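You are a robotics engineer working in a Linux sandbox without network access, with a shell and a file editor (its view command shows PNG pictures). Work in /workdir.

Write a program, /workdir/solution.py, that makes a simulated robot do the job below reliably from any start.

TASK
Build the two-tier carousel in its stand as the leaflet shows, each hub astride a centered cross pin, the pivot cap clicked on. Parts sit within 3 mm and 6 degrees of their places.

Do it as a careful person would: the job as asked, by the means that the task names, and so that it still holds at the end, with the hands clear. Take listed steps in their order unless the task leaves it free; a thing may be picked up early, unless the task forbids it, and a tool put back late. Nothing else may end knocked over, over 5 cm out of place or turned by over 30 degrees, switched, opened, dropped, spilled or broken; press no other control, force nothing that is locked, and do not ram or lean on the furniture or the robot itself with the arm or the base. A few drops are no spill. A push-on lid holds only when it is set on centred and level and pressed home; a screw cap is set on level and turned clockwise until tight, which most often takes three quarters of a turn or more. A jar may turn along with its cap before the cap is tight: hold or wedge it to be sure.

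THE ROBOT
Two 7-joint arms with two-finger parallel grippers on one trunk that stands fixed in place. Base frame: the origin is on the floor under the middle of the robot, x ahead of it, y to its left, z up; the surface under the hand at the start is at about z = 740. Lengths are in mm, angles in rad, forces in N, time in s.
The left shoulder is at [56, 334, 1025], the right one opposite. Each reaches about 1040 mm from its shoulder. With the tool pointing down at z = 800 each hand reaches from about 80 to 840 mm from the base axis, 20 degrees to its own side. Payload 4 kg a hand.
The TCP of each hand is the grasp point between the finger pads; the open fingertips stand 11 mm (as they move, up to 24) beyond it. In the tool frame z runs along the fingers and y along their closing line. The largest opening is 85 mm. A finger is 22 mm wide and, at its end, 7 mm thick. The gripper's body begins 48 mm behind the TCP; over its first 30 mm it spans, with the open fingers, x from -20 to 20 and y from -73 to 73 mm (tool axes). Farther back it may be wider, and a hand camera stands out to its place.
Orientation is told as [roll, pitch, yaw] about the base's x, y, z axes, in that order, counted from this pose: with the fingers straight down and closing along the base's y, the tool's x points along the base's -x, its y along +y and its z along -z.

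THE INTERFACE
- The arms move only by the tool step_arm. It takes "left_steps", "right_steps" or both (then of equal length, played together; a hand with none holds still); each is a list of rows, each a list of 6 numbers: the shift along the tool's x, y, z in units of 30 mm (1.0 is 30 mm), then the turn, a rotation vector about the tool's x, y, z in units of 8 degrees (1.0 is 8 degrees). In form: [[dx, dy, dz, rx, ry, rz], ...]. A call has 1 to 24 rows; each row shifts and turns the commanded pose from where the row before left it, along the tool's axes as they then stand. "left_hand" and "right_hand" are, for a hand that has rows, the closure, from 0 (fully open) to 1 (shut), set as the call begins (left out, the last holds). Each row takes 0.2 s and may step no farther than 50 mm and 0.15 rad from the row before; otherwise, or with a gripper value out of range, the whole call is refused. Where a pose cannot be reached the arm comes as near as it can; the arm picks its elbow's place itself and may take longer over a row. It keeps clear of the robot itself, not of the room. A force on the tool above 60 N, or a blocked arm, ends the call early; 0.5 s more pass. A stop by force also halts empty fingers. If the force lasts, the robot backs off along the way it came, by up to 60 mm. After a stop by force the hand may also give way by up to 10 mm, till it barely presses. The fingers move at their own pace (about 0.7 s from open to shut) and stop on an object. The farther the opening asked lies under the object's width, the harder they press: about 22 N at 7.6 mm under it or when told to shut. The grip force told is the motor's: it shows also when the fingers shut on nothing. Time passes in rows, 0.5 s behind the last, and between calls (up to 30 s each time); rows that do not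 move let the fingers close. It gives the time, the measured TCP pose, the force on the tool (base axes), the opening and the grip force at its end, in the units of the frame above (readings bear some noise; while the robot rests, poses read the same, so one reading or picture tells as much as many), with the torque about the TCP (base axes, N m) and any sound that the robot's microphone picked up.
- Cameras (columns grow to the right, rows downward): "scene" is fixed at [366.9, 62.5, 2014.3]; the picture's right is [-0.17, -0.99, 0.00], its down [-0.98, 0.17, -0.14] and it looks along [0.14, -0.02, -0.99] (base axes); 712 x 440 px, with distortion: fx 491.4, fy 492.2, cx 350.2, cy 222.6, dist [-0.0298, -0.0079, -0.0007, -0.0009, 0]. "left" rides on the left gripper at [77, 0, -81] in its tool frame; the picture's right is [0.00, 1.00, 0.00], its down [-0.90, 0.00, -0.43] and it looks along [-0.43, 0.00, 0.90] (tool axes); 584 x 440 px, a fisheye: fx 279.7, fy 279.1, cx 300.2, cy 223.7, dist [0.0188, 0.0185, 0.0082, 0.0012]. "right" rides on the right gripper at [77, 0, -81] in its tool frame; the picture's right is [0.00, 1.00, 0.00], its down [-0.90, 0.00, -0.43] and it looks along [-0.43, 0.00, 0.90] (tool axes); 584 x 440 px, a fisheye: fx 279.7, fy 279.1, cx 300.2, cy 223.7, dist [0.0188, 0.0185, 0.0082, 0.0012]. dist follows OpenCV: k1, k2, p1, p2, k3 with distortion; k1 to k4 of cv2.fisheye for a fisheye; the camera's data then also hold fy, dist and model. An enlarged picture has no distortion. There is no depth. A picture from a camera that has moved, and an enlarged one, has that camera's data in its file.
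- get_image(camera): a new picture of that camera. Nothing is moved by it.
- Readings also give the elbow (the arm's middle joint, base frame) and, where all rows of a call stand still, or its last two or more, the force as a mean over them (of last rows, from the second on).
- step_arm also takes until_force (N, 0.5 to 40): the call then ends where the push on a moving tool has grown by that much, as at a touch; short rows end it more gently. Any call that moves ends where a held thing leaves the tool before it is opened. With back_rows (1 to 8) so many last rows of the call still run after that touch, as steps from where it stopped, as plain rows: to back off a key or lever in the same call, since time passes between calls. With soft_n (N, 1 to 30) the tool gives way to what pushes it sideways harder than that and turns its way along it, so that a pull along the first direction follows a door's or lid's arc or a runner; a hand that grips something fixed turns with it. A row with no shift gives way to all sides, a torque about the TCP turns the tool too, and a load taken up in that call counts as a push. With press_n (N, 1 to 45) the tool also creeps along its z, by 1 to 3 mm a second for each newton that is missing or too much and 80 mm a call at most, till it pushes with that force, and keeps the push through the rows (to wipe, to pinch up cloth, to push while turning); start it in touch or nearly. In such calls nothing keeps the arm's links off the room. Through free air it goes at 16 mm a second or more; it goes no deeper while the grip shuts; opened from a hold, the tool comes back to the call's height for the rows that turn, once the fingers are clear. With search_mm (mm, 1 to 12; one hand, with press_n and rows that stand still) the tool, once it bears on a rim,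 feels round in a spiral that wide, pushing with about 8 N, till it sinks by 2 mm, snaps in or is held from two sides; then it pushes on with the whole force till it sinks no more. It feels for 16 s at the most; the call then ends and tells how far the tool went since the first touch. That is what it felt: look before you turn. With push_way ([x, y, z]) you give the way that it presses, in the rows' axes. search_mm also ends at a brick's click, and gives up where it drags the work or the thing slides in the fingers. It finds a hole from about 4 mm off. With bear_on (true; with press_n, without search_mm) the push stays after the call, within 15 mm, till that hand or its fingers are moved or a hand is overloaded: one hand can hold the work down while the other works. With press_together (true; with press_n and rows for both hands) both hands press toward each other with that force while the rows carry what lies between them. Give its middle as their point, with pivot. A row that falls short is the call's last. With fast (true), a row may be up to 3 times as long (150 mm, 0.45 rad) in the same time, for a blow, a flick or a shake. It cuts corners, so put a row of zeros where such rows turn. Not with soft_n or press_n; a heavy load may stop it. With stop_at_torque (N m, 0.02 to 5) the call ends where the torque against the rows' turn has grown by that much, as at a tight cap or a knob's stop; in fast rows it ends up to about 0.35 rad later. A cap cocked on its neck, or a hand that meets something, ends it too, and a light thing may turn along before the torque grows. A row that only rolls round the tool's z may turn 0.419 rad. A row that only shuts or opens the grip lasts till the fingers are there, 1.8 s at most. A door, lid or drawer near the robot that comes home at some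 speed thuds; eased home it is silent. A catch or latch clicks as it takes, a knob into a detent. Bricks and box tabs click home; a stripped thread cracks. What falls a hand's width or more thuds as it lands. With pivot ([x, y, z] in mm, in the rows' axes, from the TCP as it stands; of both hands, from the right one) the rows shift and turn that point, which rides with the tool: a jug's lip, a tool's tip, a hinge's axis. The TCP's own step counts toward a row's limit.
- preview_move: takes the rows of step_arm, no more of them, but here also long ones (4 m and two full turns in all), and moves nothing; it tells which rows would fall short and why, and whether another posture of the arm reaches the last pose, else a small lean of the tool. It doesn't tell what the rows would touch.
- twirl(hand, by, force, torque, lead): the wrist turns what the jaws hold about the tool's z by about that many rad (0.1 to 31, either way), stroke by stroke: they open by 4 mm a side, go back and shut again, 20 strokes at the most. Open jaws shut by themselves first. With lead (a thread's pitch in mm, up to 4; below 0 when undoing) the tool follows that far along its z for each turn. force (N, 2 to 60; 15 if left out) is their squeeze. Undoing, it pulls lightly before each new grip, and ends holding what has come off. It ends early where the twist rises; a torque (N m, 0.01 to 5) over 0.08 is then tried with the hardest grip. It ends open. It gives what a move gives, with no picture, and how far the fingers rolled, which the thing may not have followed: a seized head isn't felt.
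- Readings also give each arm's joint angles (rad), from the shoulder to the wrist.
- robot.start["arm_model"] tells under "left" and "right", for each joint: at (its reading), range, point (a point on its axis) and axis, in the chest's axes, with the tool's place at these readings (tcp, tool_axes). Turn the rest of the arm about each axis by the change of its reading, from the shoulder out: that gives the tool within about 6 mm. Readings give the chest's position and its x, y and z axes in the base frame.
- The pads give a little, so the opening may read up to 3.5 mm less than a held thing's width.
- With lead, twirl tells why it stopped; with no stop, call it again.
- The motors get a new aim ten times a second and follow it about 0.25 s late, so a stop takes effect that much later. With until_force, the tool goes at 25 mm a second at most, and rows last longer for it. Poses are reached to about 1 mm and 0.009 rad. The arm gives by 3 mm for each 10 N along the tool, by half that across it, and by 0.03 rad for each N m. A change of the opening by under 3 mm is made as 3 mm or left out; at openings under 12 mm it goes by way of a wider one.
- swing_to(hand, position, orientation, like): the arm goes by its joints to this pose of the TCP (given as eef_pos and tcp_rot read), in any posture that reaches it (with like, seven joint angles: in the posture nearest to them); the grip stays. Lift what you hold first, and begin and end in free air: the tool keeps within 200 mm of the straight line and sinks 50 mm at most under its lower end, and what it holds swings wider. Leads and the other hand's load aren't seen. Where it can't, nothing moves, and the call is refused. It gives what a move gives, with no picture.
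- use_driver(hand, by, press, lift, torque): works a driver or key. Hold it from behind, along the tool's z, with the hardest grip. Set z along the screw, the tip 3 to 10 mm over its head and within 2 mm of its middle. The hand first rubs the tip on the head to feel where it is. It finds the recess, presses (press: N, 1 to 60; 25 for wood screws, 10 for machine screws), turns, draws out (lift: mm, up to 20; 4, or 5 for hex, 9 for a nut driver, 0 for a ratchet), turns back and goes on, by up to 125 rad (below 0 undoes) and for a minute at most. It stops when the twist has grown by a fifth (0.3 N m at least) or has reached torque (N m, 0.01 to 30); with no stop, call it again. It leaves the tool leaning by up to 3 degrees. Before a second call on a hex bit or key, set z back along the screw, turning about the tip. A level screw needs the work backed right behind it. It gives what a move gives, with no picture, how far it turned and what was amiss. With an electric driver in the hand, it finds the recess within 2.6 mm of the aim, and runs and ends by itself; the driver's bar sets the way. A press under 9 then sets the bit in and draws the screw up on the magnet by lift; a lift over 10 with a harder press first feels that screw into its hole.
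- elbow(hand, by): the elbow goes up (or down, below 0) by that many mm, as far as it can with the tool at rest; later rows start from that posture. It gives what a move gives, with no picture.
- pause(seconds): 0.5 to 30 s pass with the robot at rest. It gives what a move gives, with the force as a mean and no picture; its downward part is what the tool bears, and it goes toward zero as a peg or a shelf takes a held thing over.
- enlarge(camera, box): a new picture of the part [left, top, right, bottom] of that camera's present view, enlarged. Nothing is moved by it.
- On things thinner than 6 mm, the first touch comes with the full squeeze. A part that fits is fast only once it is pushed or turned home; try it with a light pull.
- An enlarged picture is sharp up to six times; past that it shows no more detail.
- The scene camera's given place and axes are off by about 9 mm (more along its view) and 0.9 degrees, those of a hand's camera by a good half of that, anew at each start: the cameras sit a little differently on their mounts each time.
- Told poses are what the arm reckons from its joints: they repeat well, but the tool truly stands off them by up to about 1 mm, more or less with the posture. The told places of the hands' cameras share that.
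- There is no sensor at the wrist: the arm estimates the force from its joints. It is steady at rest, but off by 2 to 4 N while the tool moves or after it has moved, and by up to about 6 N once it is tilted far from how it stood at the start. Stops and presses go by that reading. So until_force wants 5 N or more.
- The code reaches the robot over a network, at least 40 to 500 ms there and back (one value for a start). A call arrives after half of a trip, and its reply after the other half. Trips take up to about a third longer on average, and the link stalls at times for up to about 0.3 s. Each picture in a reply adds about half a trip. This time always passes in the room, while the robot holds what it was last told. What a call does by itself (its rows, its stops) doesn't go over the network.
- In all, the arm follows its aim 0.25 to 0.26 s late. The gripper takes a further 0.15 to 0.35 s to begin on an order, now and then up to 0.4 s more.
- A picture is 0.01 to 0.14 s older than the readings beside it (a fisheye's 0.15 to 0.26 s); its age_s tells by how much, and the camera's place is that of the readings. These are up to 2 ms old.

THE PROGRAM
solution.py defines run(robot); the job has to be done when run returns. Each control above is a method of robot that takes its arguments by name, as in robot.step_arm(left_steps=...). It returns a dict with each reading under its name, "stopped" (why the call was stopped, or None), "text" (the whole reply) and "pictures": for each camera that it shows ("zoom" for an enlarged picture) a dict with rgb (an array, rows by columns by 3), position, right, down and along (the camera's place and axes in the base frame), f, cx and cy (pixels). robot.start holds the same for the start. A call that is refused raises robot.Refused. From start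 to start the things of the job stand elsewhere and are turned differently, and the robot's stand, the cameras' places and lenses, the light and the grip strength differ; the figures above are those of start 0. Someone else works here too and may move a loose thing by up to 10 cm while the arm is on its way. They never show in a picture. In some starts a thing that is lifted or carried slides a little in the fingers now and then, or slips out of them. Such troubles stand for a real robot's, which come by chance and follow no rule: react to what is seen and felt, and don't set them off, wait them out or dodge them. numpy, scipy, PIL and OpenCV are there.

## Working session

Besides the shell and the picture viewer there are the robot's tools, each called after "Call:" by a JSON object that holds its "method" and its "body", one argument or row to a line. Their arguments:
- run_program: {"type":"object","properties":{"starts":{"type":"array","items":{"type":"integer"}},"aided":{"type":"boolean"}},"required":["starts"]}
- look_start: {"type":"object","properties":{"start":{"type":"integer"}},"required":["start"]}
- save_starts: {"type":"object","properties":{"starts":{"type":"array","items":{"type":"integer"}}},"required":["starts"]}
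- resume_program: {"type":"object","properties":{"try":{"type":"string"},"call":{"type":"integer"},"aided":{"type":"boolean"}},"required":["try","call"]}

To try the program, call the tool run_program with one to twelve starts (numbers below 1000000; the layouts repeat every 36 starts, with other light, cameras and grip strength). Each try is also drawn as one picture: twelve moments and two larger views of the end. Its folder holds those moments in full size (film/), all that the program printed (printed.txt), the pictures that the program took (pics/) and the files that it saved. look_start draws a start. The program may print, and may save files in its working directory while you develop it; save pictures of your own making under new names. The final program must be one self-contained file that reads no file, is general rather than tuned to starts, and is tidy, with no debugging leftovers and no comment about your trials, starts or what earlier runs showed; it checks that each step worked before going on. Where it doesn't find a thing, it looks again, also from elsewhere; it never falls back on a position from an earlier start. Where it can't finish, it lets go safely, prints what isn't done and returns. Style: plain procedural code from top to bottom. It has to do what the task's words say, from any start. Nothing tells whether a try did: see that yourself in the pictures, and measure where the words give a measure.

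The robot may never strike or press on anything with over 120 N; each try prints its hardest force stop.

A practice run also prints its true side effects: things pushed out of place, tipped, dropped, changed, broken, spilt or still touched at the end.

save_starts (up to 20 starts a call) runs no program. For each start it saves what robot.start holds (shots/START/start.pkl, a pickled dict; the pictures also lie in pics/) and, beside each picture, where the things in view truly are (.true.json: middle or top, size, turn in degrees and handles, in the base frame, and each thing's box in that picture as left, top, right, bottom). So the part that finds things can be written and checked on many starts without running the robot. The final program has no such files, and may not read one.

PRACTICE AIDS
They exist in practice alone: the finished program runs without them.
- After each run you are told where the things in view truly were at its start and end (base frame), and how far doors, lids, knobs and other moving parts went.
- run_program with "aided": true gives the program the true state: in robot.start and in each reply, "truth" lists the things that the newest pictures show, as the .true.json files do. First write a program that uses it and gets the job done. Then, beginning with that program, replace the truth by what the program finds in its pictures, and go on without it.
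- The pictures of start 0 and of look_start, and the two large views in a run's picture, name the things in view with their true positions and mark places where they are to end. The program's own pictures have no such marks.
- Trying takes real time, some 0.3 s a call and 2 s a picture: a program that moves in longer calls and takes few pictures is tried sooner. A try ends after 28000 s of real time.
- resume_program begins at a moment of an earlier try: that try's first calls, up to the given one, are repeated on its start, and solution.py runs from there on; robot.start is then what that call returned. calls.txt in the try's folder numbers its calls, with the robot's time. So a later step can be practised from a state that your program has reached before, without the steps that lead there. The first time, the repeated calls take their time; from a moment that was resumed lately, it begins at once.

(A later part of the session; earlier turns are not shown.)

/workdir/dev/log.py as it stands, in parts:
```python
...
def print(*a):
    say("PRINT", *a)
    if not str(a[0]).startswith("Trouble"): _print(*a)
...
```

```bash
cd /workdir; cat src/d_find.py src/f_run.py
```

```text
# ---------------------------------------------------------------- finding the parts

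SEEN, CLEARLY = 0.3, 0.4


def overlook(hand, point, height=310.0):
    """A picture from above of what lies round a point."""
    choices = [(turn(z=k * math.pi) @ way, math.exp(-2 * abs(tilt)))
               for k in range(2) for tilt in (0.0, 0.2, -0.2, 0.4, -0.4, 0.6, -0.6) for way in (turn(y=tilt), turn(x=tilt))]
    begin(hand, [[shift(*point) @ way @ lean(0) @ shift(z=-height)] for way, _ in choices], np.array([liking for _, liking in choices]))
    return look(hand, point, 300)


def level_grid(low, high, z, pitch):
    x, y = np.meshgrid(np.arange(low[0], high[0], pitch), np.arange(low[1], high[1], pitch))
    return np.dstack([x, y, np.full_like(x, z)])


def paleness(image):
    """0 on the wood, about 0.4 on the foam and about 1 on the parts, whatever the shadows."""
    blue = cv2.GaussianBlur(image[..., 2] - image[..., 0], (0, 0), 1.0)
    return np.clip((blue - np.percentile(blue, 10)) / 0.45, 0, 1.4)


def unexplained(view, name=None):
    """The paleness of a picture, with the known parts blotted out, except for the one named."""
    pale = paleness(view["image"])
    for other, pose in parts.items():
        pixels, depth = project(view, carry(pose, MODELS[kind_of(other)]["runs"]))
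        if other != name and np.any(depth > 30):
            cv2.fillConvexPoly(pale, cv2.convexHull(np.round(pixels[depth > 30]).astype(np.int32)), 0.3)
    return pale


def speckle(view):
    grey = view["image"].mean(-1)
    grain = np.abs(grey - cv2.GaussianBlur(grey, (0, 0), 2.0))
    return cv2.medianBlur(np.clip(grain * 3000, 0, 255).astype(np.uint8), 9) * (paleness(view["image"]) < 0.75) / np.float32(255)


def mosaic(views, grid, layer):
    """A map of what a layer of the pictures shows at the grid's points, mostly as seen from straight above."""
    total, weights = np.zeros(grid.shape[:2], np.float32), np.full(grid.shape[:2], 1e-12, np.float32)
    for view in views:
        pixels = project(view, grid)[0]
        weight = unit(camera_pose(view)[:3, 3] - grid)[..., 2] ** 40 * past_fingers(view, grid)
        total += weight * sample(layer(view), pixels)
        weights += weight
    return total / weights


def outlines(lying, views, low, high, count):
    """The poses, clearest first, at which the views show a pale patch as long and wide as these edge points, each with its contrast."""
    pitch = 1.5
    lowest, highest = lying.min(0), lying.max(0)
    middle, half = (lowest + highest) / 2, (highest - lowest)[:2] / 2
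    grid = level_grid(low, high, middle[2], pitch)
    pale = mosaic(views, grid, unexplained)
    size = pale.shape[::-1]
    side = int(math.hypot(*size))
    depth = np.clip(half, 3, 7)
    beyond = 1 + 0.12 * (highest - lowest)[2] + 3
    angles = np.arange(0, math.pi, np.clip(0.7 * (half.min() + 2) / half.max(), 0.05, 0.2))
    scores = []
    for angle in angles:
        onto = cv2.getRotationMatrix2D((size[0] / 2, size[1] / 2), math.degrees(angle), 1)
        onto[:, 2] += (side - np.array(size)) / 2
        turned, steps = cv2.warpAffine(pale, onto, (side, side), borderMode=cv2.BORDER_REPLICATE), []
        for axis in (0, 1):
            length = 2 * max(half[1 - axis] - 0.6 * half[axis], 0.4 * half[1 - axis], 1.5)
            strips = cv2.blur(turned, tuple(int(v / pitch) | 1 for v in np.roll([depth[axis], length], axis)))
            inner, outer = round((half[axis] - depth[axis] / 2 - 0.5) / pitch), round((half[axis] + beyond) / pitch)
            steps += [np.roll(strips, way * inner, 1 - axis) - np.roll(strips, way * outer, 1 - axis) for way in (1, -1)]
        scores.append(cv2.warpAffine(reduce(np.minimum, steps) / 2 + sum(steps) / 8, onto, size, flags=cv2.WARP_INVERSE_MAP))
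    best, found = np.max(scores, 0), []
    for _ in range(count):
        row, column = np.unravel_index(best.argmax(), best.shape)
        if best[row, column] < 0.18:
            break
        angle = angles[np.argmax([score[row, column] for score in scores])]
        found.append((shift(*grid[row, column, :2]) @ turn(z=angle) @ shift(*-middle[:2]), best[row, column]))
        best[np.all(np.abs(carry(inv(found[-1][0]), grid) - middle)[..., :2] < half + 12, -1)] = 0
    return found


def past_fingers(view, points):
    pixels = project(view, points)[0]
    return in_picture(view, pixels) & (pixels[..., 1] - view["centre"][1] < 0.17 * view["f"])


def sightings(kinds, resting, views, low, high, count):
    """Up to count parts, of these like-sized kinds, that rest so (a pose at x = y = 0) between low and high and are not yet known.

    Each is told as its pose and its support for each of the kinds. The last view is the present one: what it shows is enlarged.
    """
    floor = SOCKET_Z - 20 if kinds == ["socket"] else floor_under(kinds[0], resting)
    lying = carry(resting, MODELS[kinds[0]]["runs"].reshape(-1, 3))
    lying = lying[lying[:, 2] > floor - 1]
    found = []
    for place, contrast in outlines(lying, views, low, high, count + 12):
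        middle = shift(*carry(place, (lying.min(0) + lying.max(0)) / 2))
        if len(found) == count or any(distance(shape, pose, middle[:3, 3]) < 0 for shape, pose in furniture[:2]):
            continue
        near = sorted(views, key=lambda view: norm(project(view, middle[:3, 3])[0] - 292))
        near = [dict(view, floor=floor) for view in near[:2]]
        spun = [middle @ turn(z=spin) @ inv(middle) @ place @ resting for spin in (0, math.pi, *np.arange(0.27, QUARTER, 0.27))]
        balls = [focus(kinds[0], guess) for guess in spun[:dict(tray=0, pole=2).get(kinds[0], 1)]]
        closer = [look(views[-1]["hand"], point, radius + 10, floor) for point, radius in balls if past_fingers(views[-1], point)]
        fits = {}
        for kind in kinds:
            square = kind in ("socket", "hub", "tray")
            spread = [4, 4, 0.7, 0.005, 0.005, 0.15 if square else 0.02 if kind == "pole" else 0.05]
            guesses = spun[:1] + spun[2:] if square else spun[:2] if kind == "pole" else spun[:1]
            pose = max((fit(kind, guess, closer or near[:1], spread, middle) for guess in guesses), key=lambda result: result[1])[0]
            pose, support = fit(kind, pose, closer or near, np.multiply(spread, 0.5), middle)
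            fits[kind] = pose, support - max(0, 0.33 - contrast)
        if clearness(fits) > SEEN:
            found.append(fits)
    return found


def clearness(fits):
    return max(support for _, support in fits.values())


def calibrate(hand, spot):
    """Finds how a camera sits on its mount, from the speckles of the foam round a spot as several poses show them.

    Tells whether it saw enough of them.
    """
    stops = [(0, 0, -95, 0, 0, 0.9), (0, 0, -95, 0, 0, 0), (0, 0, -95, 0, 0, -0.9), (0, 0, -200, 0, 0, -0.9), (0, 0, -200, 0, 0, 0.9),
             (-30, 50, -135, 0, 0, 0), (30, -50, -135, 0, 0, 0), (0, 0, -120, 0, 0.4, 0), (0, 0, -120, 0, -0.3, 0)]
    outward = spot - arms[hand]["points"][1]
    above = [shift(*spot) @ turn(z=math.atan2(outward[1], outward[0])) @ lean(tilt) @ turn(z=math.pi) for tilt in (0.1, 0.3, 0.5)]
    ways, views = [[pose @ nudge(stop) for stop in stops] for pose in above], []
    for pose in ways[begin(hand, ways, np.array([1, 0.8, 0.6]))]:
        move(hand, pose, 45)
        views.append(look(hand, spot, 0.5 * norm(pose[:3, 3] - spot) + 40))
    grid, sift, marks = level_grid(spot - 100, spot + 100, FOAM_Z, 0.4), cv2.SIFT_create(1500, contrastThreshold=0.02), []
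    for view in views:
        grey = np.exp(sample(view["image"], project(view, grid)[0])).mean(-1)
        keys, codes = sift.detectAndCompute(np.clip(grey * 100 / np.median(grey), 0, 255).astype(np.uint8), None)
        points = grid[0, 0] + 0.4 * np.array([(*key.pt, 0) for key in keys])
        marks.append((points, project(view, points)[0], codes))
    pairs = []
    for i, j in combinations(range(len(views)), 2):
        found = cv2.BFMatcher().knnMatch(marks[i][2], marks[j][2], k=2)
        same = np.array([(a.queryIdx, a.trainIdx) for a, b in found if a.distance < 0.7 * b.distance], int).reshape(-1, 2)
        if len(same) >= 15:
            apart = marks[i][0][same[:, 0]] - marks[j][0][same[:, 1]]
            same = same[norm(apart - np.median(apart, 0), axis=1) < 4]
        if len(same) >= 15:
            same = same[::max(1, len(same) // 80)]
            pairs.append((views[i], marks[i][1][same[:, 0]], views[j], marks[j][1][same[:, 1]]))
    if len(pairs) < 12:
        return False

    def on_foam(view, pixels, z):
        camera = camera_pose(view)
        rays = np.c_[(pixels - view["centre"]) / view["f"], np.ones(len(pixels))] @ camera[:3, :3].T
        return (camera[:2, 3] + rays[:, :2] * (z - camera[2, 3]) / rays[:, 2:]).ravel()

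    def mismatch(x):
        mount_error[hand] = x[:6]
        z = FOAM_Z + x[6]
        return np.concatenate([on_foam(a, in_a, z) - on_foam(b, in_b, z) for a, in_a, b, in_b in pairs] + [np.full(50, 0.3 * x[6])])

    mount_error[hand] = least_squares(mismatch, np.zeros(7), loss="soft_l1", f_scale=0.3, x_scale=[1, 1, 1] + [0.005] * 3 + [1]).x[:6]
    return True


TABLE_LOW, TABLE_HIGH = (170, -760), (900, 660)
SURVEY = {"left": ((400, 330), (720, 140), (720, 400)), "right": ((400, -130), (400, -480), (720, -480), (720, -150))}
LYING = turn(x=QUARTER)
RESTINGS = dict(
    tray=[shift(z=TABLE_Z)], socket=[shift(z=SOCKET_Z)], partition=[shift(z=771)],
    pole=[shift(z=z) @ LYING for z in (781.5, FOAM_Z + POLE_R, TABLE_Z + POLE_R)],
    pin=[shift(z=z) @ LYING for z in (775, FOAM_Z + 3, TABLE_Z + 3)],
    **dict.fromkeys(("hub", "collar", "cap"), [shift(z=FOAM_Z), shift(z=TABLE_Z)]))
STOCK = [(["tray"], 2), (["socket"], 1), (["pole"], 1), (["partition"], 8), (["hub", "collar"], 2), (["pin"], 2), (["cap"], 1)]


def survey():
    """Looks the table over, calibrates both cameras on the foam mats and notes where the parts are."""
    views, mats = [], {}
    for hand, side in (("left", 1), ("right", -1)):
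        park(other_hand(hand))
        own = [overlook(hand, np.array([x, y, FOAM_Z])) for x, y in SURVEY[hand]]
        grid = level_grid(TABLE_LOW, TABLE_HIGH, FOAM_Z, 3)
        foam = cv2.blur(mosaic(own, grid, speckle), (31, 61)) * (side * grid[..., 1] > 0)
        mats[hand] = grid[foam > 0.75 * foam.max()].mean(0)
        furniture[1:] = [(LEAFLET, shift(mats[hand][0] + 85, 0, TABLE_Z) @ turn(y=0.47))]
        if not any(calibrate(hand, mats[hand] + aside) for aside in ((0, 0, 0), (-25, 50, 0), (-25, -50, 0))):
            raise Trouble("the %s camera cannot be calibrated" % hand)
        views += own + [overlook(hand, mats[hand], 280)]
    seen = []
    for kinds, count in STOCK:
        seen.append(sightings(kinds, RESTINGS[kinds[0]][0], views, TABLE_LOW, TABLE_HIGH, count * len(kinds)))
        enrol(kinds, count, seen[-1])
    for (kinds, count), found in zip(STOCK, seen):
        while len(found) < count * len(kinds):
            found.append(search(kinds, mats["left" if kinds == ["partition"] else "right"]))
            enrol(kinds, count, found)
    furniture.extend((PIN_RESTS, parts[name]) for name in ("pin 1", "pin 2"))
    across = math.atan2(parts["pole"][0, 2], -parts["pole"][1, 2])
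    for name in ("hub 1", "hub 2"):
        parts[name] = squared(parts[name], across)


def enrol(kinds, count, found):
    """Gives the parts found their kinds, by their looks, and their numbers, by their places."""
    found = sorted(found, key=lambda fits: fits[kinds[-1]][1] - fits[kinds[0]][1])
    for kind, some in zip(kinds, (found[:count], found[count:])):
        poses = sorted((fits[kind][0] for fits in some), key=lambda pose: pose[0, 3] if kind == "pin" else -pose[1, 3])
        for number, pose in enumerate(poses, 1):
            parts[kind if count == 1 else "%s %d" % (kind, number)] = pose


def squared(pose, bearing):
    """The pose of a square part, turned by quarters so that it heads nearest to a bearing."""
    return pose @ turn(z=QUARTER * round((bearing - heading(pose)) / QUARTER))


def look_down(point):
    """A picture from above by a hand that is free."""
    hand = other_hand(*held) if held else "left" if point[1] > 0 else "right"
    park(other_hand(hand))
    return overlook(hand, point, 280)


def middle_of(kind, pose):
    return carry(pose, (MODELS[kind]["skin"].min(0) + MODELS[kind]["skin"].max(0)) / 2)


def search(kinds, spot, *missed):
    """Looks for a part that is not yet known: round a spot from three sides, and then all over the table.

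    A sighting counts for less the farther off it is, and at places where a close look has missed the part.
    """
    def merit(fits):
        place = middle_of(kinds[0], fits[kinds[0]][0])
        return clearness(fits) - norm(place - spot) / 8000 - 0.05 * sum(norm(place - miss) < 25 for miss in missed)

    spots, found = [np.array([x, y, FOAM_Z]) for hand in HANDS for x, y in SURVEY[hand]], []
    near = [np.r_[spot[:2] + aside, FOAM_Z] for aside in ((0, 0), (-40, -90), (-40, 90))]
    for number, point in enumerate(near + sorted(spots, key=lambda point: norm(point - spot))):
        try:
            views = [look_down(point)]
        except NoWay:
            continue
        found += [fits for resting in RESTINGS[kinds[0]] for fits in sightings(kinds, resting, views, point - 260, point + 260, 2)]
        if found and max(map(merit, found)) > (CLEARLY if number < 2 else SEEN):
            return max(found, key=merit)
    raise Trouble("a %s is not to be found" % " or ".join(kinds))


def refind(name):
    """Finds a loose part that is not where it was."""
    kind, last = kind_of(name), parts.pop(name)
    job.setdefault(name, []).append(middle_of(kind, last))
    try:
        pose = search([kind], *job[name])[kind][0]
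        if kind == "pole" and pose[:3, 2] @ last[:3, 2] < 0:
            pose = pose @ shift(z=POLE_TOP - FOOT) @ turn(y=math.pi)
        last = squared(pose, heading(last)) if kind in ("hub", "socket") else pose
    finally:
        parts[name] = last


def trace(name, views):
    """Moves a fallen pole or pin to where it best covers a pale streak in the views, and tells whether there is one."""
    sections, ends, swerve = dict(pin=([(-30, 31, 3)], [-PIN_HALF, PIN_HALF], 0.25),
                                  pole=([(-40, 0, 7.5), (5, 90, POLE_R)], [-FOOT], 0.1))[kind_of(name)]
    probes = [(along, side * (radius + step), -np.sign(step)) for low, high, radius in sections for along in range(low, high, 6)
              for side in (1, -1) for step in (-2.5, -0.8, 0.8, 2.5)]
    probes += [(end + np.sign(end) * (2 + step), 0, -3 * np.sign(step)) for end in ends for step in (-6, -2, 2, 6)]
    along, across, weights = np.transpose(probes)
    pales = [np.minimum(unexplained(view, name), 0.9) for view in views]
    tries = np.zeros((1, 6))
    for scale in np.geomspace(1, 0.02, 8):
        tries = np.resize(tries, (6000, 6)) + scale * session["random"].normal(0, [15, 15, 15, swerve, swerve, 0], (6000, 6))
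        origins = carry(parts[name], tries[:, None, :3])
        axes = Rotation.from_rotvec(tries[:, 3:]).apply([0, 0, 1])[:, None] @ parts[name][:3, :3].T
        contrast = np.zeros(len(tries))
        for view, pale in zip(views, pales):
            points = origins + along[:, None] * axes + across[:, None] * unit(np.cross(axes, origins - camera_pose(view)[:3, 3]))
            contrast += sample(pale, project(view, points)[0]) @ weights / weights.clip(0).sum() / len(views)
        tries = tries[np.argsort(-contrast)[:40]]
    if contrast.max() > 0.25:
        parts[name] = parts[name] @ nudge(tries[0])
    return contrast.max() > 0.25


def riders(name):
    return [rider for other, base in fitted.items() if base == name for rider in [other] + riders(other)]


def displace(name, change):
    """Notes that a part has moved, together with what sits on it."""
    for moved in [name] + riders(name):
        parts[moved] = change @ parts[moved]


def refind_stand():
    """Looks from above whether the stand has moved."""
    if not fitted:
        refind("socket")
        return
    top = ["socket", *[name for name in fitted if kind_of(name) == "tray"]][-1]
    view = dict(look_down(parts[top][:3, 3]), floor=parts[top][2, 3] - 20)
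    pose, support = max((fit(kind_of(top), shift(x, y) @ parts[top], [view], [4, 4, 0.3, 0.001, 0.001, 0.04], None, [("pole", parts["pole"])])
                         for x, y in product((0, -15, 15), repeat=2)), key=lambda result: result[1])
    if support > SEEN:
        displace("socket", pose @ inv(parts[top]))
# ---------------------------------------------------------------- the job

STEPS = ["pole", "pin 1", "hub 1", "tray 1", "partition 1", "partition 2", "partition 3", "partition 4", "collar 1",
         "pin 2", "hub 2", "tray 2", "partition 5", "partition 6", "partition 7", "partition 8", "collar 2", "cap"]


def stand_clear():
    """Sets down what is still held, and takes both hands away."""
    for hand in HANDS:
        try:
            if hand in held:
                withdraw(hand)
                put_back(hand)
        except Trouble:
            if hand in held:
                move(hand, shift(z=-300) @ aim[hand], 5, until_force=7)
                release(hand)
                move(hand, aim[hand] @ shift(z=-50))
        try:
            park(hand)
        except Trouble as trouble:
            print("Trouble: %s." % trouble)


def run(robot):
    connect(robot)
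    left = list(STEPS)
    try:
        survey()
        while left:
            install(left[0])
            left.pop(0)
        press_cap()
        print("The carousel is built.")
    except Trouble as trouble:
        print("Stopped: %s. Not done: %s." % (trouble, ", ".join(left + ["the cap's click"])))
    stand_clear()
```

```bash
cd /workdir; ls runs/027_start40 | grep -v "^[vf][0-9]" | head -50; ls runs/027_start40/film; cat runs/027_start40/printed.txt; sed -n 1,80p src/a_base.py
```

```text
calls.txt
film
film.png
log.txt
pics
printed.txt
s_cap_held.pkl
s_collar1.pkl
s_collar1_held.pkl
s_collar2.pkl
s_collar2_held.pkl
s_hub1.pkl
s_hub1_held.pkl
s_hub2.pkl
s_hub2_held.pkl
s_partition1.pkl
s_partition1_held.pkl
s_partition2.pkl
s_partition2_held.pkl
s_partition3.pkl
s_partition3_held.pkl
s_partition4.pkl
s_partition4_held.pkl
s_partition5.pkl
s_partition5_held.pkl
s_partition6.pkl
s_partition6_held.pkl
s_partition7.pkl
s_partition7_held.pkl
s_partition8.pkl
s_partition8_held.pkl
s_pin1.pkl
s_pin1_held.pkl
s_pin2.pkl
s_pin2_held.pkl
s_pole.pkl
s_pole_held.pkl
s_survey.pkl
s_tray1.pkl
s_tray1_held.pkl
s_tray2.pkl
s_tray2_held.pkl
s_trouble1.pkl
s_trouble2.pkl
s_trouble3.pkl
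solution.py
00_0s.png
01_53s.png
02_94s.png
03_150s.png
04_235s.png
05_372s.png
06_513s.png
07_702s.png
08_865s.png
09_1064s.png
10_1244s.png
11_1513s.png
Stopped: a cap is not to be found. Not done: cap, the cap's click.
"""Builds the two-tier corner carousel as its leaflet shows.

Lengths are in mm and angles in rad. A pose is a 4 x 4 matrix in the base frame. Every part is
found with the hand cameras, which are calibrated first, by fitting a model of its edges.
"""
import math
from functools import lru_cache, reduce
from itertools import combinations, product

import cv2
import numpy as np
from numpy.linalg import inv, norm
from scipy.optimize import least_squares
from scipy.sparse.csgraph import dijkstra
from scipy.spatial import cKDTree
from scipy.spatial.transform import Rotation

# ---------------------------------------------------------------- poses

QUARTER = math.pi / 2


def shift(x=0.0, y=0.0, z=0.0):
    pose = np.eye(4)
    pose[:3, 3] = x, y, z
    return pose


def turn(x=0.0, y=0.0, z=0.0):
    pose = np.eye(4)
    pose[:3, :3] = Rotation.from_rotvec([x, y, z]).as_matrix()
    return pose


def nudge(six):
    return shift(*six[:3]) @ turn(*six[3:])


def gap(a, b):
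    """Shift and turn from pose a to pose b, in the axes of a."""
    d = inv(a) @ b
    return np.r_[d[:3, 3], Rotation.from_matrix(d[:3, :3]).as_rotvec()]


def carry(pose, points):
    return np.asarray(points, float) @ pose[:3, :3].T + pose[:3, 3]


def unit(v):
    return v / np.maximum(norm(v, axis=-1, keepdims=True), 1e-9)


def heading(pose):
    return math.atan2(pose[1, 0], pose[0, 0])


def lean(tilt):
    """The fingers point down and, by tilt, ahead along x; the camera trails behind them."""
    return turn(y=-tilt) @ np.diag([-1.0, 1.0, -1.0, 1.0])


# ---------------------------------------------------------------- the parts

TABLE_Z, FOAM_Z, SOCKET_Z = 740.0, 760.0, 796.0
FOOT, POLE_TOP, POLE_R, HOLES = 44.0, 279.0, 9.5, (39.0, 179.0)
HUB_SLOT, HUB_FLANGE, HUB_TOP, TRAY_FLOOR, TRAY_TOP, SLOT_R = 6.4, 16.5, 36.0, 3.8, 26.0, 79.4
PIN_HALF, CAP_BORE, CAP_TOP = 33.0, 12.5, 30.0
SAMPLES = 7


def pieces(curve, length, size):
    """Cuts a curve, given over 0..1, into short runs of sample points."""
    count = max(1, round(length / size))
    return curve((np.arange(count)[:, None] + np.linspace(0.05, 0.95, SAMPLES)) / count)


def line(a, b, outward=(0, 0, 0), fillet=0.0, size=7.0):
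    """A straight edge; a rounded one lies a little inside the sharp corner."""
    a, b, outward = np.array(a, float), np.array(b, float), unit(np.array(outward, float))
    trim = unit(b - a) * fillet
```

```bash
cd /workdir; python3 -c "
from PIL import Image
ims=[Image.open(f'runs/027_start{s}/film.png') for s in (40,50,53)]
print([i.size for i in ims])
ims=[Image.open(f'runs/027_start{s}/film/'+sorted(__import__('os').listdir(f'runs/027_start{s}/film'))[-1]) for s in (40,50,53)]
print([i.size for i in ims])
"; sed -n 80,200p src/a_base.py
```

```text
[(1280, 1000), (1280, 1000), (1280, 1000)]
[(640, 400), (640, 400), (640, 400)]
    trim = unit(b - a) * fillet
    a, b = a + trim - 0.414 * fillet * outward, b - trim - 0.414 * fillet * outward
    return [(run, outward, fillet) for run in pieces(lambda t: a + t[..., None] * (b - a), norm(b - a), size)]


def loop(curve, length, size):
    runs = pieces(lambda t: np.stack(np.broadcast_arrays(*curve(2 * math.pi * t)), -1), length, size)
    return [(run, np.zeros(3), 0.0) for run in runs]


def ring(radius, z, size=7.0):
    return loop(lambda a: (radius * np.cos(a), radius * np.sin(a), z), 6.3 * radius, min(size, 0.6 * radius))


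def fourfold(edges):
    turns = [turn(z=k * QUARTER) for k in range(4)]
    return [(carry(t, run), carry(t, outward), fillet) for t in turns for run, outward, fillet in edges]


def block(low, high, fillet, size=7.0):
    edges = []
    for axis in range(3):
        for first, second in ((0, 0), (0, 1), (1, 0), (1, 1)):
            side = np.roll([0.5, first, second], axis)
            a = np.where(side == 1, high, low).astype(float)
            b = np.where(side == 0, low, high).astype(float)
            edges += line(a, b, 2 * side - 1, fillet, size)
    return edges


def square_hole(half, z, fillet):
    return fourfold(line((half, -half, z), (half, half, z), (-1, 0, 1), fillet))


def cross_hole(z, side):
    return loop(lambda a: (side * np.sqrt(POLE_R ** 2 - (3.2 * np.cos(a)) ** 2), 3.2 * np.cos(a), z + 3.2 * np.sin(a)), 20, 1.7)


def solid(boxes=(), tubes=()):
    """A body of boxes (low corner, high corner) and of tubes round z (inner radius, outer radius, from, to)."""
    return dict(boxes=boxes, tubes=tubes, size=max(norm(np.abs(box).max(0)) for box in [*boxes, *[[t[1:]] for t in tubes]]))


def distance(shape, pose, points):
    """How far the points lie outside a body."""
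    x, y, z = np.moveaxis(carry(inv(pose), points), -1, 0)
    radius = np.hypot(x, y)
    sides = [(a[0] - x, x - b[0], a[1] - y, y - b[1], a[2] - z, z - b[2]) for a, b in shape["boxes"]]
    sides += [((inner or -outer) - radius, radius - outer, bottom - z, z - top) for inner, outer, bottom, top in shape["tubes"]]
    return reduce(np.minimum, [reduce(np.maximum, side) for side in sides])


def skin(shape, pitch):
    """Points all over a body."""
    def spaced(a, b):
        return np.linspace(a, b, math.ceil((b - a) / pitch) + 1)
    points = [(x, y, z) for a, b in shape["boxes"] for x, y, z in product(*map(spaced, a, b))
              if x in (a[0], b[0]) or y in (a[1], b[1]) or z in (a[2], b[2])]
    for inner, outer, bottom, top in shape["tubes"]:
        points += [(r * math.cos(s / r), r * math.sin(s / r), z)
                   for r in spaced(inner or outer, outer) for s in spaced(0, 6 * r) for z in spaced(bottom, top)]
    return np.array(points)


def model(edges, barrels=(), boxes=(), tubes=()):
    """A body with its edges. A barrel (radius, from, to) is a full tube that shows two side lines."""
    runs, outward, fillet = (np.array(column) for column in zip(*edges))
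    shape = solid(boxes, [*tubes, *[(0, *barrel) for barrel in barrels]])
    return dict(shape, runs=runs, outward=outward, fillet=fillet, barrels=barrels, skin=skin(shape, 16))


SOCKET_BOX = ((-20, -20, -20), (20, 20, 0))
FOOT_BOX = ((-6.7, -6.7, -FOOT), (6.7, 6.7, 0))
HUB_BOX = ((-15, -15, HUB_FLANGE), (15, 15, HUB_TOP))
BOSS_BOX = ((-22, -22, TRAY_FLOOR), (22, 22, TRAY_TOP))
PLATE_BOX = ((-56.5, -2.5, -25), (56.5, 2.5, 25))
RIB_BOXES = [((x, y - 1.65, TRAY_FLOOR), (x + 8.9, y + 1.65, TRAY_TOP)) for x in (22, 127.9) for y in (-4.27, 4.27)]
MODELS = {
    "socket": model(block(*SOCKET_BOX, 1.0) + square_hole(6.85, 0, 1.0), boxes=[SOCKET_BOX, ((-90, -90, -56), (90, 90, -20))]),
    "pole": model(block(*FOOT_BOX, 1.0) + ring(POLE_R, 0, 3) + ring(POLE_R - 1.5, POLE_TOP, 3) + ring(POLE_R, POLE_TOP - 1.5, 3)
                  + [e for z in HOLES for side in (-1, 1) for e in cross_hole(z, side)],
                  barrels=[(POLE_R, 0, POLE_TOP - 1.5)], boxes=[FOOT_BOX]),
    "pin": model(2 * (ring(2, -33) + ring(2, 33)) + ring(3, -31) + ring(3, 31), barrels=[(3, -31, 31)]),
    "hub": model(block(*HUB_BOX, 1.0) + ring(9.75, HUB_TOP) + ring(28, HUB_FLANGE) + ring(28, HUB_SLOT),
                 barrels=[(28, HUB_SLOT, HUB_FLANGE)], boxes=[HUB_BOX]),
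    "tray": model(block(*BOSS_BOX, 1.0) + square_hole(15.1, TRAY_TOP, 1.0) + ring(140.9, TRAY_TOP, 14) + ring(136.7, TRAY_TOP, 14)
                  + fourfold([e for box in RIB_BOXES for e in block(*box, 1.0, 9) if norm(e[0][-1] - e[0][0]) > 3]),
                  boxes=[BOSS_BOX], tubes=[(136.7, 140.9, 0, TRAY_TOP), (15, 140, 0, TRAY_FLOOR)]),
    "partition": model(block(*PLATE_BOX, 1.0, 11) + 4 * [e for e in block(*PLATE_BOX, 1.0) if np.ptp(e[0][:, 1]) > 1], boxes=[PLATE_BOX]),
    "collar": model(ring(29, 0) + ring(29, 4) + ring(16, 4) + ring(16, 18) + ring(10.3, 18), barrels=[(29, 0, 4), (16, 4, 18)]),
    "cap": model(ring(13.5, 0) + ring(13.5, 18) + ring(4.5, 18) + ring(4.5, 29) + ring(3.5, 30),
                 barrels=[(13.5, 0, 18), (4.5, 18, 29)]),
}
FOCUS = dict(socket=((0, 0, -5), 45), pole=((0, 0, 15), 85), pin=((0, 0, 0), 48), hub=((0, 0, 18), 48), tray=((0, 0, 12), 65),
             partition=((0, 0, 10), 80), collar=((0, 0, 9), 45), cap=((0, 0, 15), 35))


def focus(kind, pose):
    """The middle and the radius of the ball that holds a part's telling features."""
    point, radius = FOCUS[kind]
    return carry(pose, point), radius


def floor_under(kind, pose):
    return FOAM_Z if focus(kind, pose)[0][2] > FOAM_Z else TABLE_Z
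```

View /workdir/runs/027_start40/film.png

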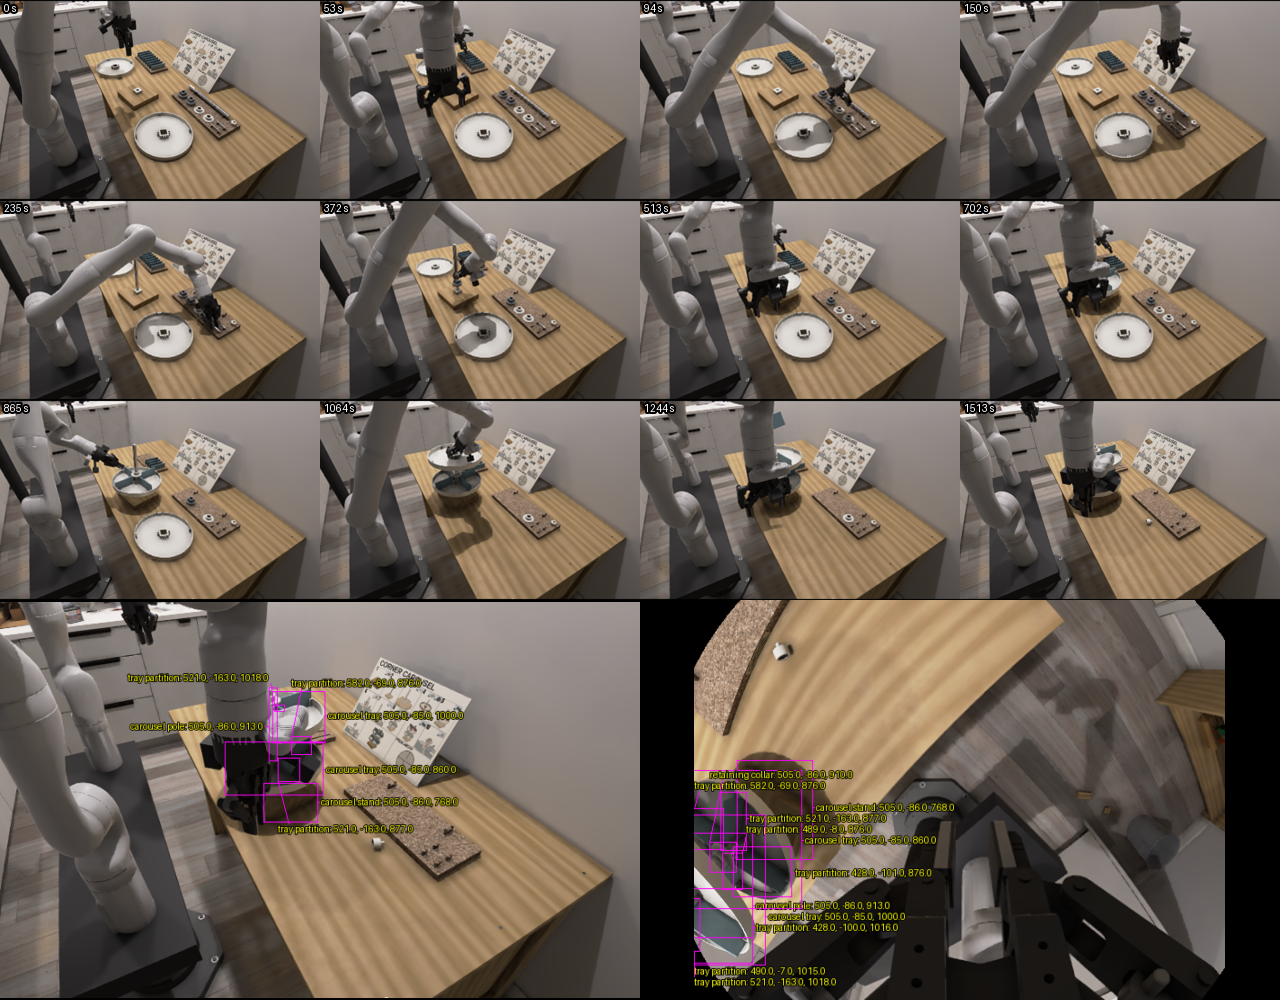

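```bash
cd /workdir; for f in runs/02[1-7]*/log.txt; do grep -a -B6 "SLIP in" $f | grep -a "SLIP\|_hand" | sed -E 's/ q\[[^]]*\]//; s/ M\[[^]]*\]//' | cut -c1-150 | sed "s|^|$(basename $(dirname $f)) |"; done; python3 -c "
from PIL import Image
W=Image.new('RGB',(1280,800))
for k,s in enumerate((50,53)):
    im=Image.open(f'runs/027_start{s}/film.png').crop((0,600,1280,1000)); W.paste(im,(0,400*k))
W.save('dev/m.png')"
```

```text
021_start4   #113 t199 step_ r n1 {'right_hand': 0.8941176470588236} p[819.3, -313.3, 797.9] F[2.0, -1.3, 2.9] w18.9  
021_start4   #114 t202 SLIP in step_arm the pole slipped out of the fingers [ 821.62 -222.68  807.17] rpy [90.09 -0.55  3.04] stopped in row 7 (right hand): the 
021_start4   #285 t477 step_ r n1 {'right_hand': 0.7647058823529411} p[737.0, -234.4, 802.7] F[0.0, -3.5, 1.3] w29.9  
021_start4   #286 t479 SLIP in step_arm the hub 1 slipped out of the fingers [ 737.08 -226.77  785.44] rpy [-0.   -0.13  3.16] stopped in row 7 (right hand): the
021_start4   #331 t541 step_ r n1 {'right_hand': 0.7647058823529411} p[744.9, -206.7, 802.0] F[1.4, -2.0, 2.0] w29.9  
021_start4   #333 t544 SLIP in step_arm the hub 1 slipped out of the fingers [ 745.4  -199.65  841.5 ] rpy [-0.17  0.17  1.37] stopped in row 4 (right hand): the
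021_start4   #868 t1369 step_ r n1 {'right_hand': 0.7647058823529411} p[732.9, -300.2, 802.5] F[4.3, -1.1, 3.1] w29.9  
021_start4   #870 t1372 SLIP in step_arm the hub 2 slipped out of the fingers [ 740.62 -300.25  801.32] rpy [ 0.   -0.23  3.32] stopped in row 2 (right hand): th
023_start9   #199 t334 step_ r n1 {'right_hand': 0.8941176470588236} p[654.4, -414.7, 803.4] F[0.8, -0.3, -1.0] w16.8  
023_start9   #200 t336 SLIP in step_arm the pole slipped out of the fingers [ 640.86 -328.54  797.64] rpy [ 84.02 -20.09   9.68] stopped in row 7 (right hand): t
026_start37   #226 t342 step_ r n1 {'right_hand': 0.7647058823529411} p[684.1, -248.6, 802.1] F[-1.0, -1.1, -2.0] w30.1  
026_start37   #229 t349 SLIP in swing_to the hub 1 slipped out of the fingers [ 703.69 -232.42  867.48] rpy [ 0.08 -0.69 -0.61] stopped (right hand): the held thi
026_start40   #286 t403 step_ l n1 {'left_hand': 0.388235294117647} p[494.8, 315.2, 766.9] F[1.2, 2.1, 4.5] w61.9  
026_start40   #288 t407 SLIP in step_arm the tray 1 slipped out of the fingers [493.67 318.94 820.12] rpy [-0.09  0.23 96.12] stopped in row 4 (left hand): the he
027_start37   #461 t648 step_ l n1 {'left_hand': 0.388235294117647} p[423.6, 310.2, 766.7] F[-0.5, -1.4, 3.8] w61.9  
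027_start37   #464 t655 SLIP in swing_to the tray 1 slipped out of the fingers [ 408.14  197.89 1061.72] rpy [ -4.98   0.96 137.11] stopped (left hand): the held 
027_start37   #570 t794 SLIP in step_arm the partition 1 slipped out of the fingers [521.87  24.02 909.59] rpy [-0.11  0.   61.17] stopped in row 2 (left hand): t
027_start40   #284 t401 step_ l n1 {'left_hand': 0.388235294117647} p[495.3, 314.7, 767.6] F[3.6, 1.0, 4.9] w61.9  
027_start40   #288 t409 SLIP in swing_to the tray 1 slipped out of the fingers [ 527.22  196.32 1020.17] rpy [ 0.09  3.5  70.49] stopped (left hand): the held thi
027_start40   #1071 t1425 step_ r n1 {'right_hand': 0.8} p[825.3, -541.6, 787.1] F[-2.9, 2.4, 2.8] w26.5  
027_start40   #1074 t1430 SLIP in swing_to the cap slipped out of the fingers [ 834.52 -411.83 1046.37] rpy [  1.71 -11.77  41.01] stopped (right hand): the held 
027_start44   #248 t411 step_ r n1 {'right_hand': 0.7647058823529411} p[598.8, -324.6, 801.7] F[-0.2, 0.6, -0.2] w29.9  
027_start44   #249 t413 SLIP in step_arm the hub 1 slipped out of the fingers [ 605.82 -324.46  783.27] rpy [ 0.09 -0.11 -0.21] stopped in row 7 (right hand): the
027_start44   #555 t894 step_ l n1 {'left_hand': 1.0} p[617.6, 177.0, 802.3] F[-2.0, 2.1, 1.2] w4.7  
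027_start44   #557 t898 SLIP in step_arm the partition 4 slipped out of the fingers [618.47 177.03 841.8 ] rpy [  0.11   0.23 178.22] stopped in row 4 (left hand)
027_start50   #1046 t1376 step_ r n1 {'right_hand': 0.8} p[770.8, -374.7, 787.5] F[0.1, 2.5, 4.0] w26.9  
027_start50   #1049 t1381 SLIP in swing_to the cap slipped out of the fingers [ 758.74 -239.3   916.85] rpy [-0.55 -0.61 72.25] stopped (right hand): the held thi
027_start53   #389 t618 step_ l n1 {'left_hand': 1.0} p[662.2, 336.3, 801.7] F[-0.6, 2.5, -0.9] w4.8  
027_start53   #391 t621 SLIP in step_arm the partition 1 slipped out of the fingers [666.43 335.85 848.3 ] rpy [-0.28  0.23  0.13] stopped in row 4 (left hand): t
027_start53   #1209 t1842 step_ r n1 {'right_hand': 0.8} p[701.1, -511.3, 787.0] F[-0.6, -1.5, 2.9] w26.5  
027_start53   #1212 t1849 SLIP in swing_to the cap slipped out of the fingers [ 662.95 -290.69 1003.79] rpy [ -0.02   0.83 123.06] stopped (right hand): the held 
027_start54   #347 t519 step_ l n1 {'left_hand': 1.0} p[714.7, 285.7, 800.1] F[0.3, 0.0, -0.3] w4.7  
027_start54   #348 t521 SLIP in step_arm the partition 1 slipped out of the fingers [714.43 285.04 796.59] rpy [-0.11 -0.17  0.02] stopped in row 7 (left hand): t
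027_start54   #684 t1006 step_ r n1 {'right_hand': 0.7647058823529411} p[685.0, -383.4, 801.9] F[-2.4, 0.4, 1.2] w29.9  
027_start54   #685 t1008 SLIP in step_arm the hub 2 slipped out of the fingers [ 684.78 -391.39  784.89] rpy [-0.11  0.09 -0.37] stopped in row 7 (right hand): th
027_start54   #866 t1251 step_ l n1 {'left_hand': 1.0} p[713.9, 105.9, 802.5] F[0.0, 0.9, -0.5] w4.7  
027_start54   #867 t1253 SLIP in step_arm the partition 6 slipped out of the fingers [713.17 106.16 795.19] rpy [ 0.28 -0.29  0.09] stopped in row 7 (left hand): 
```

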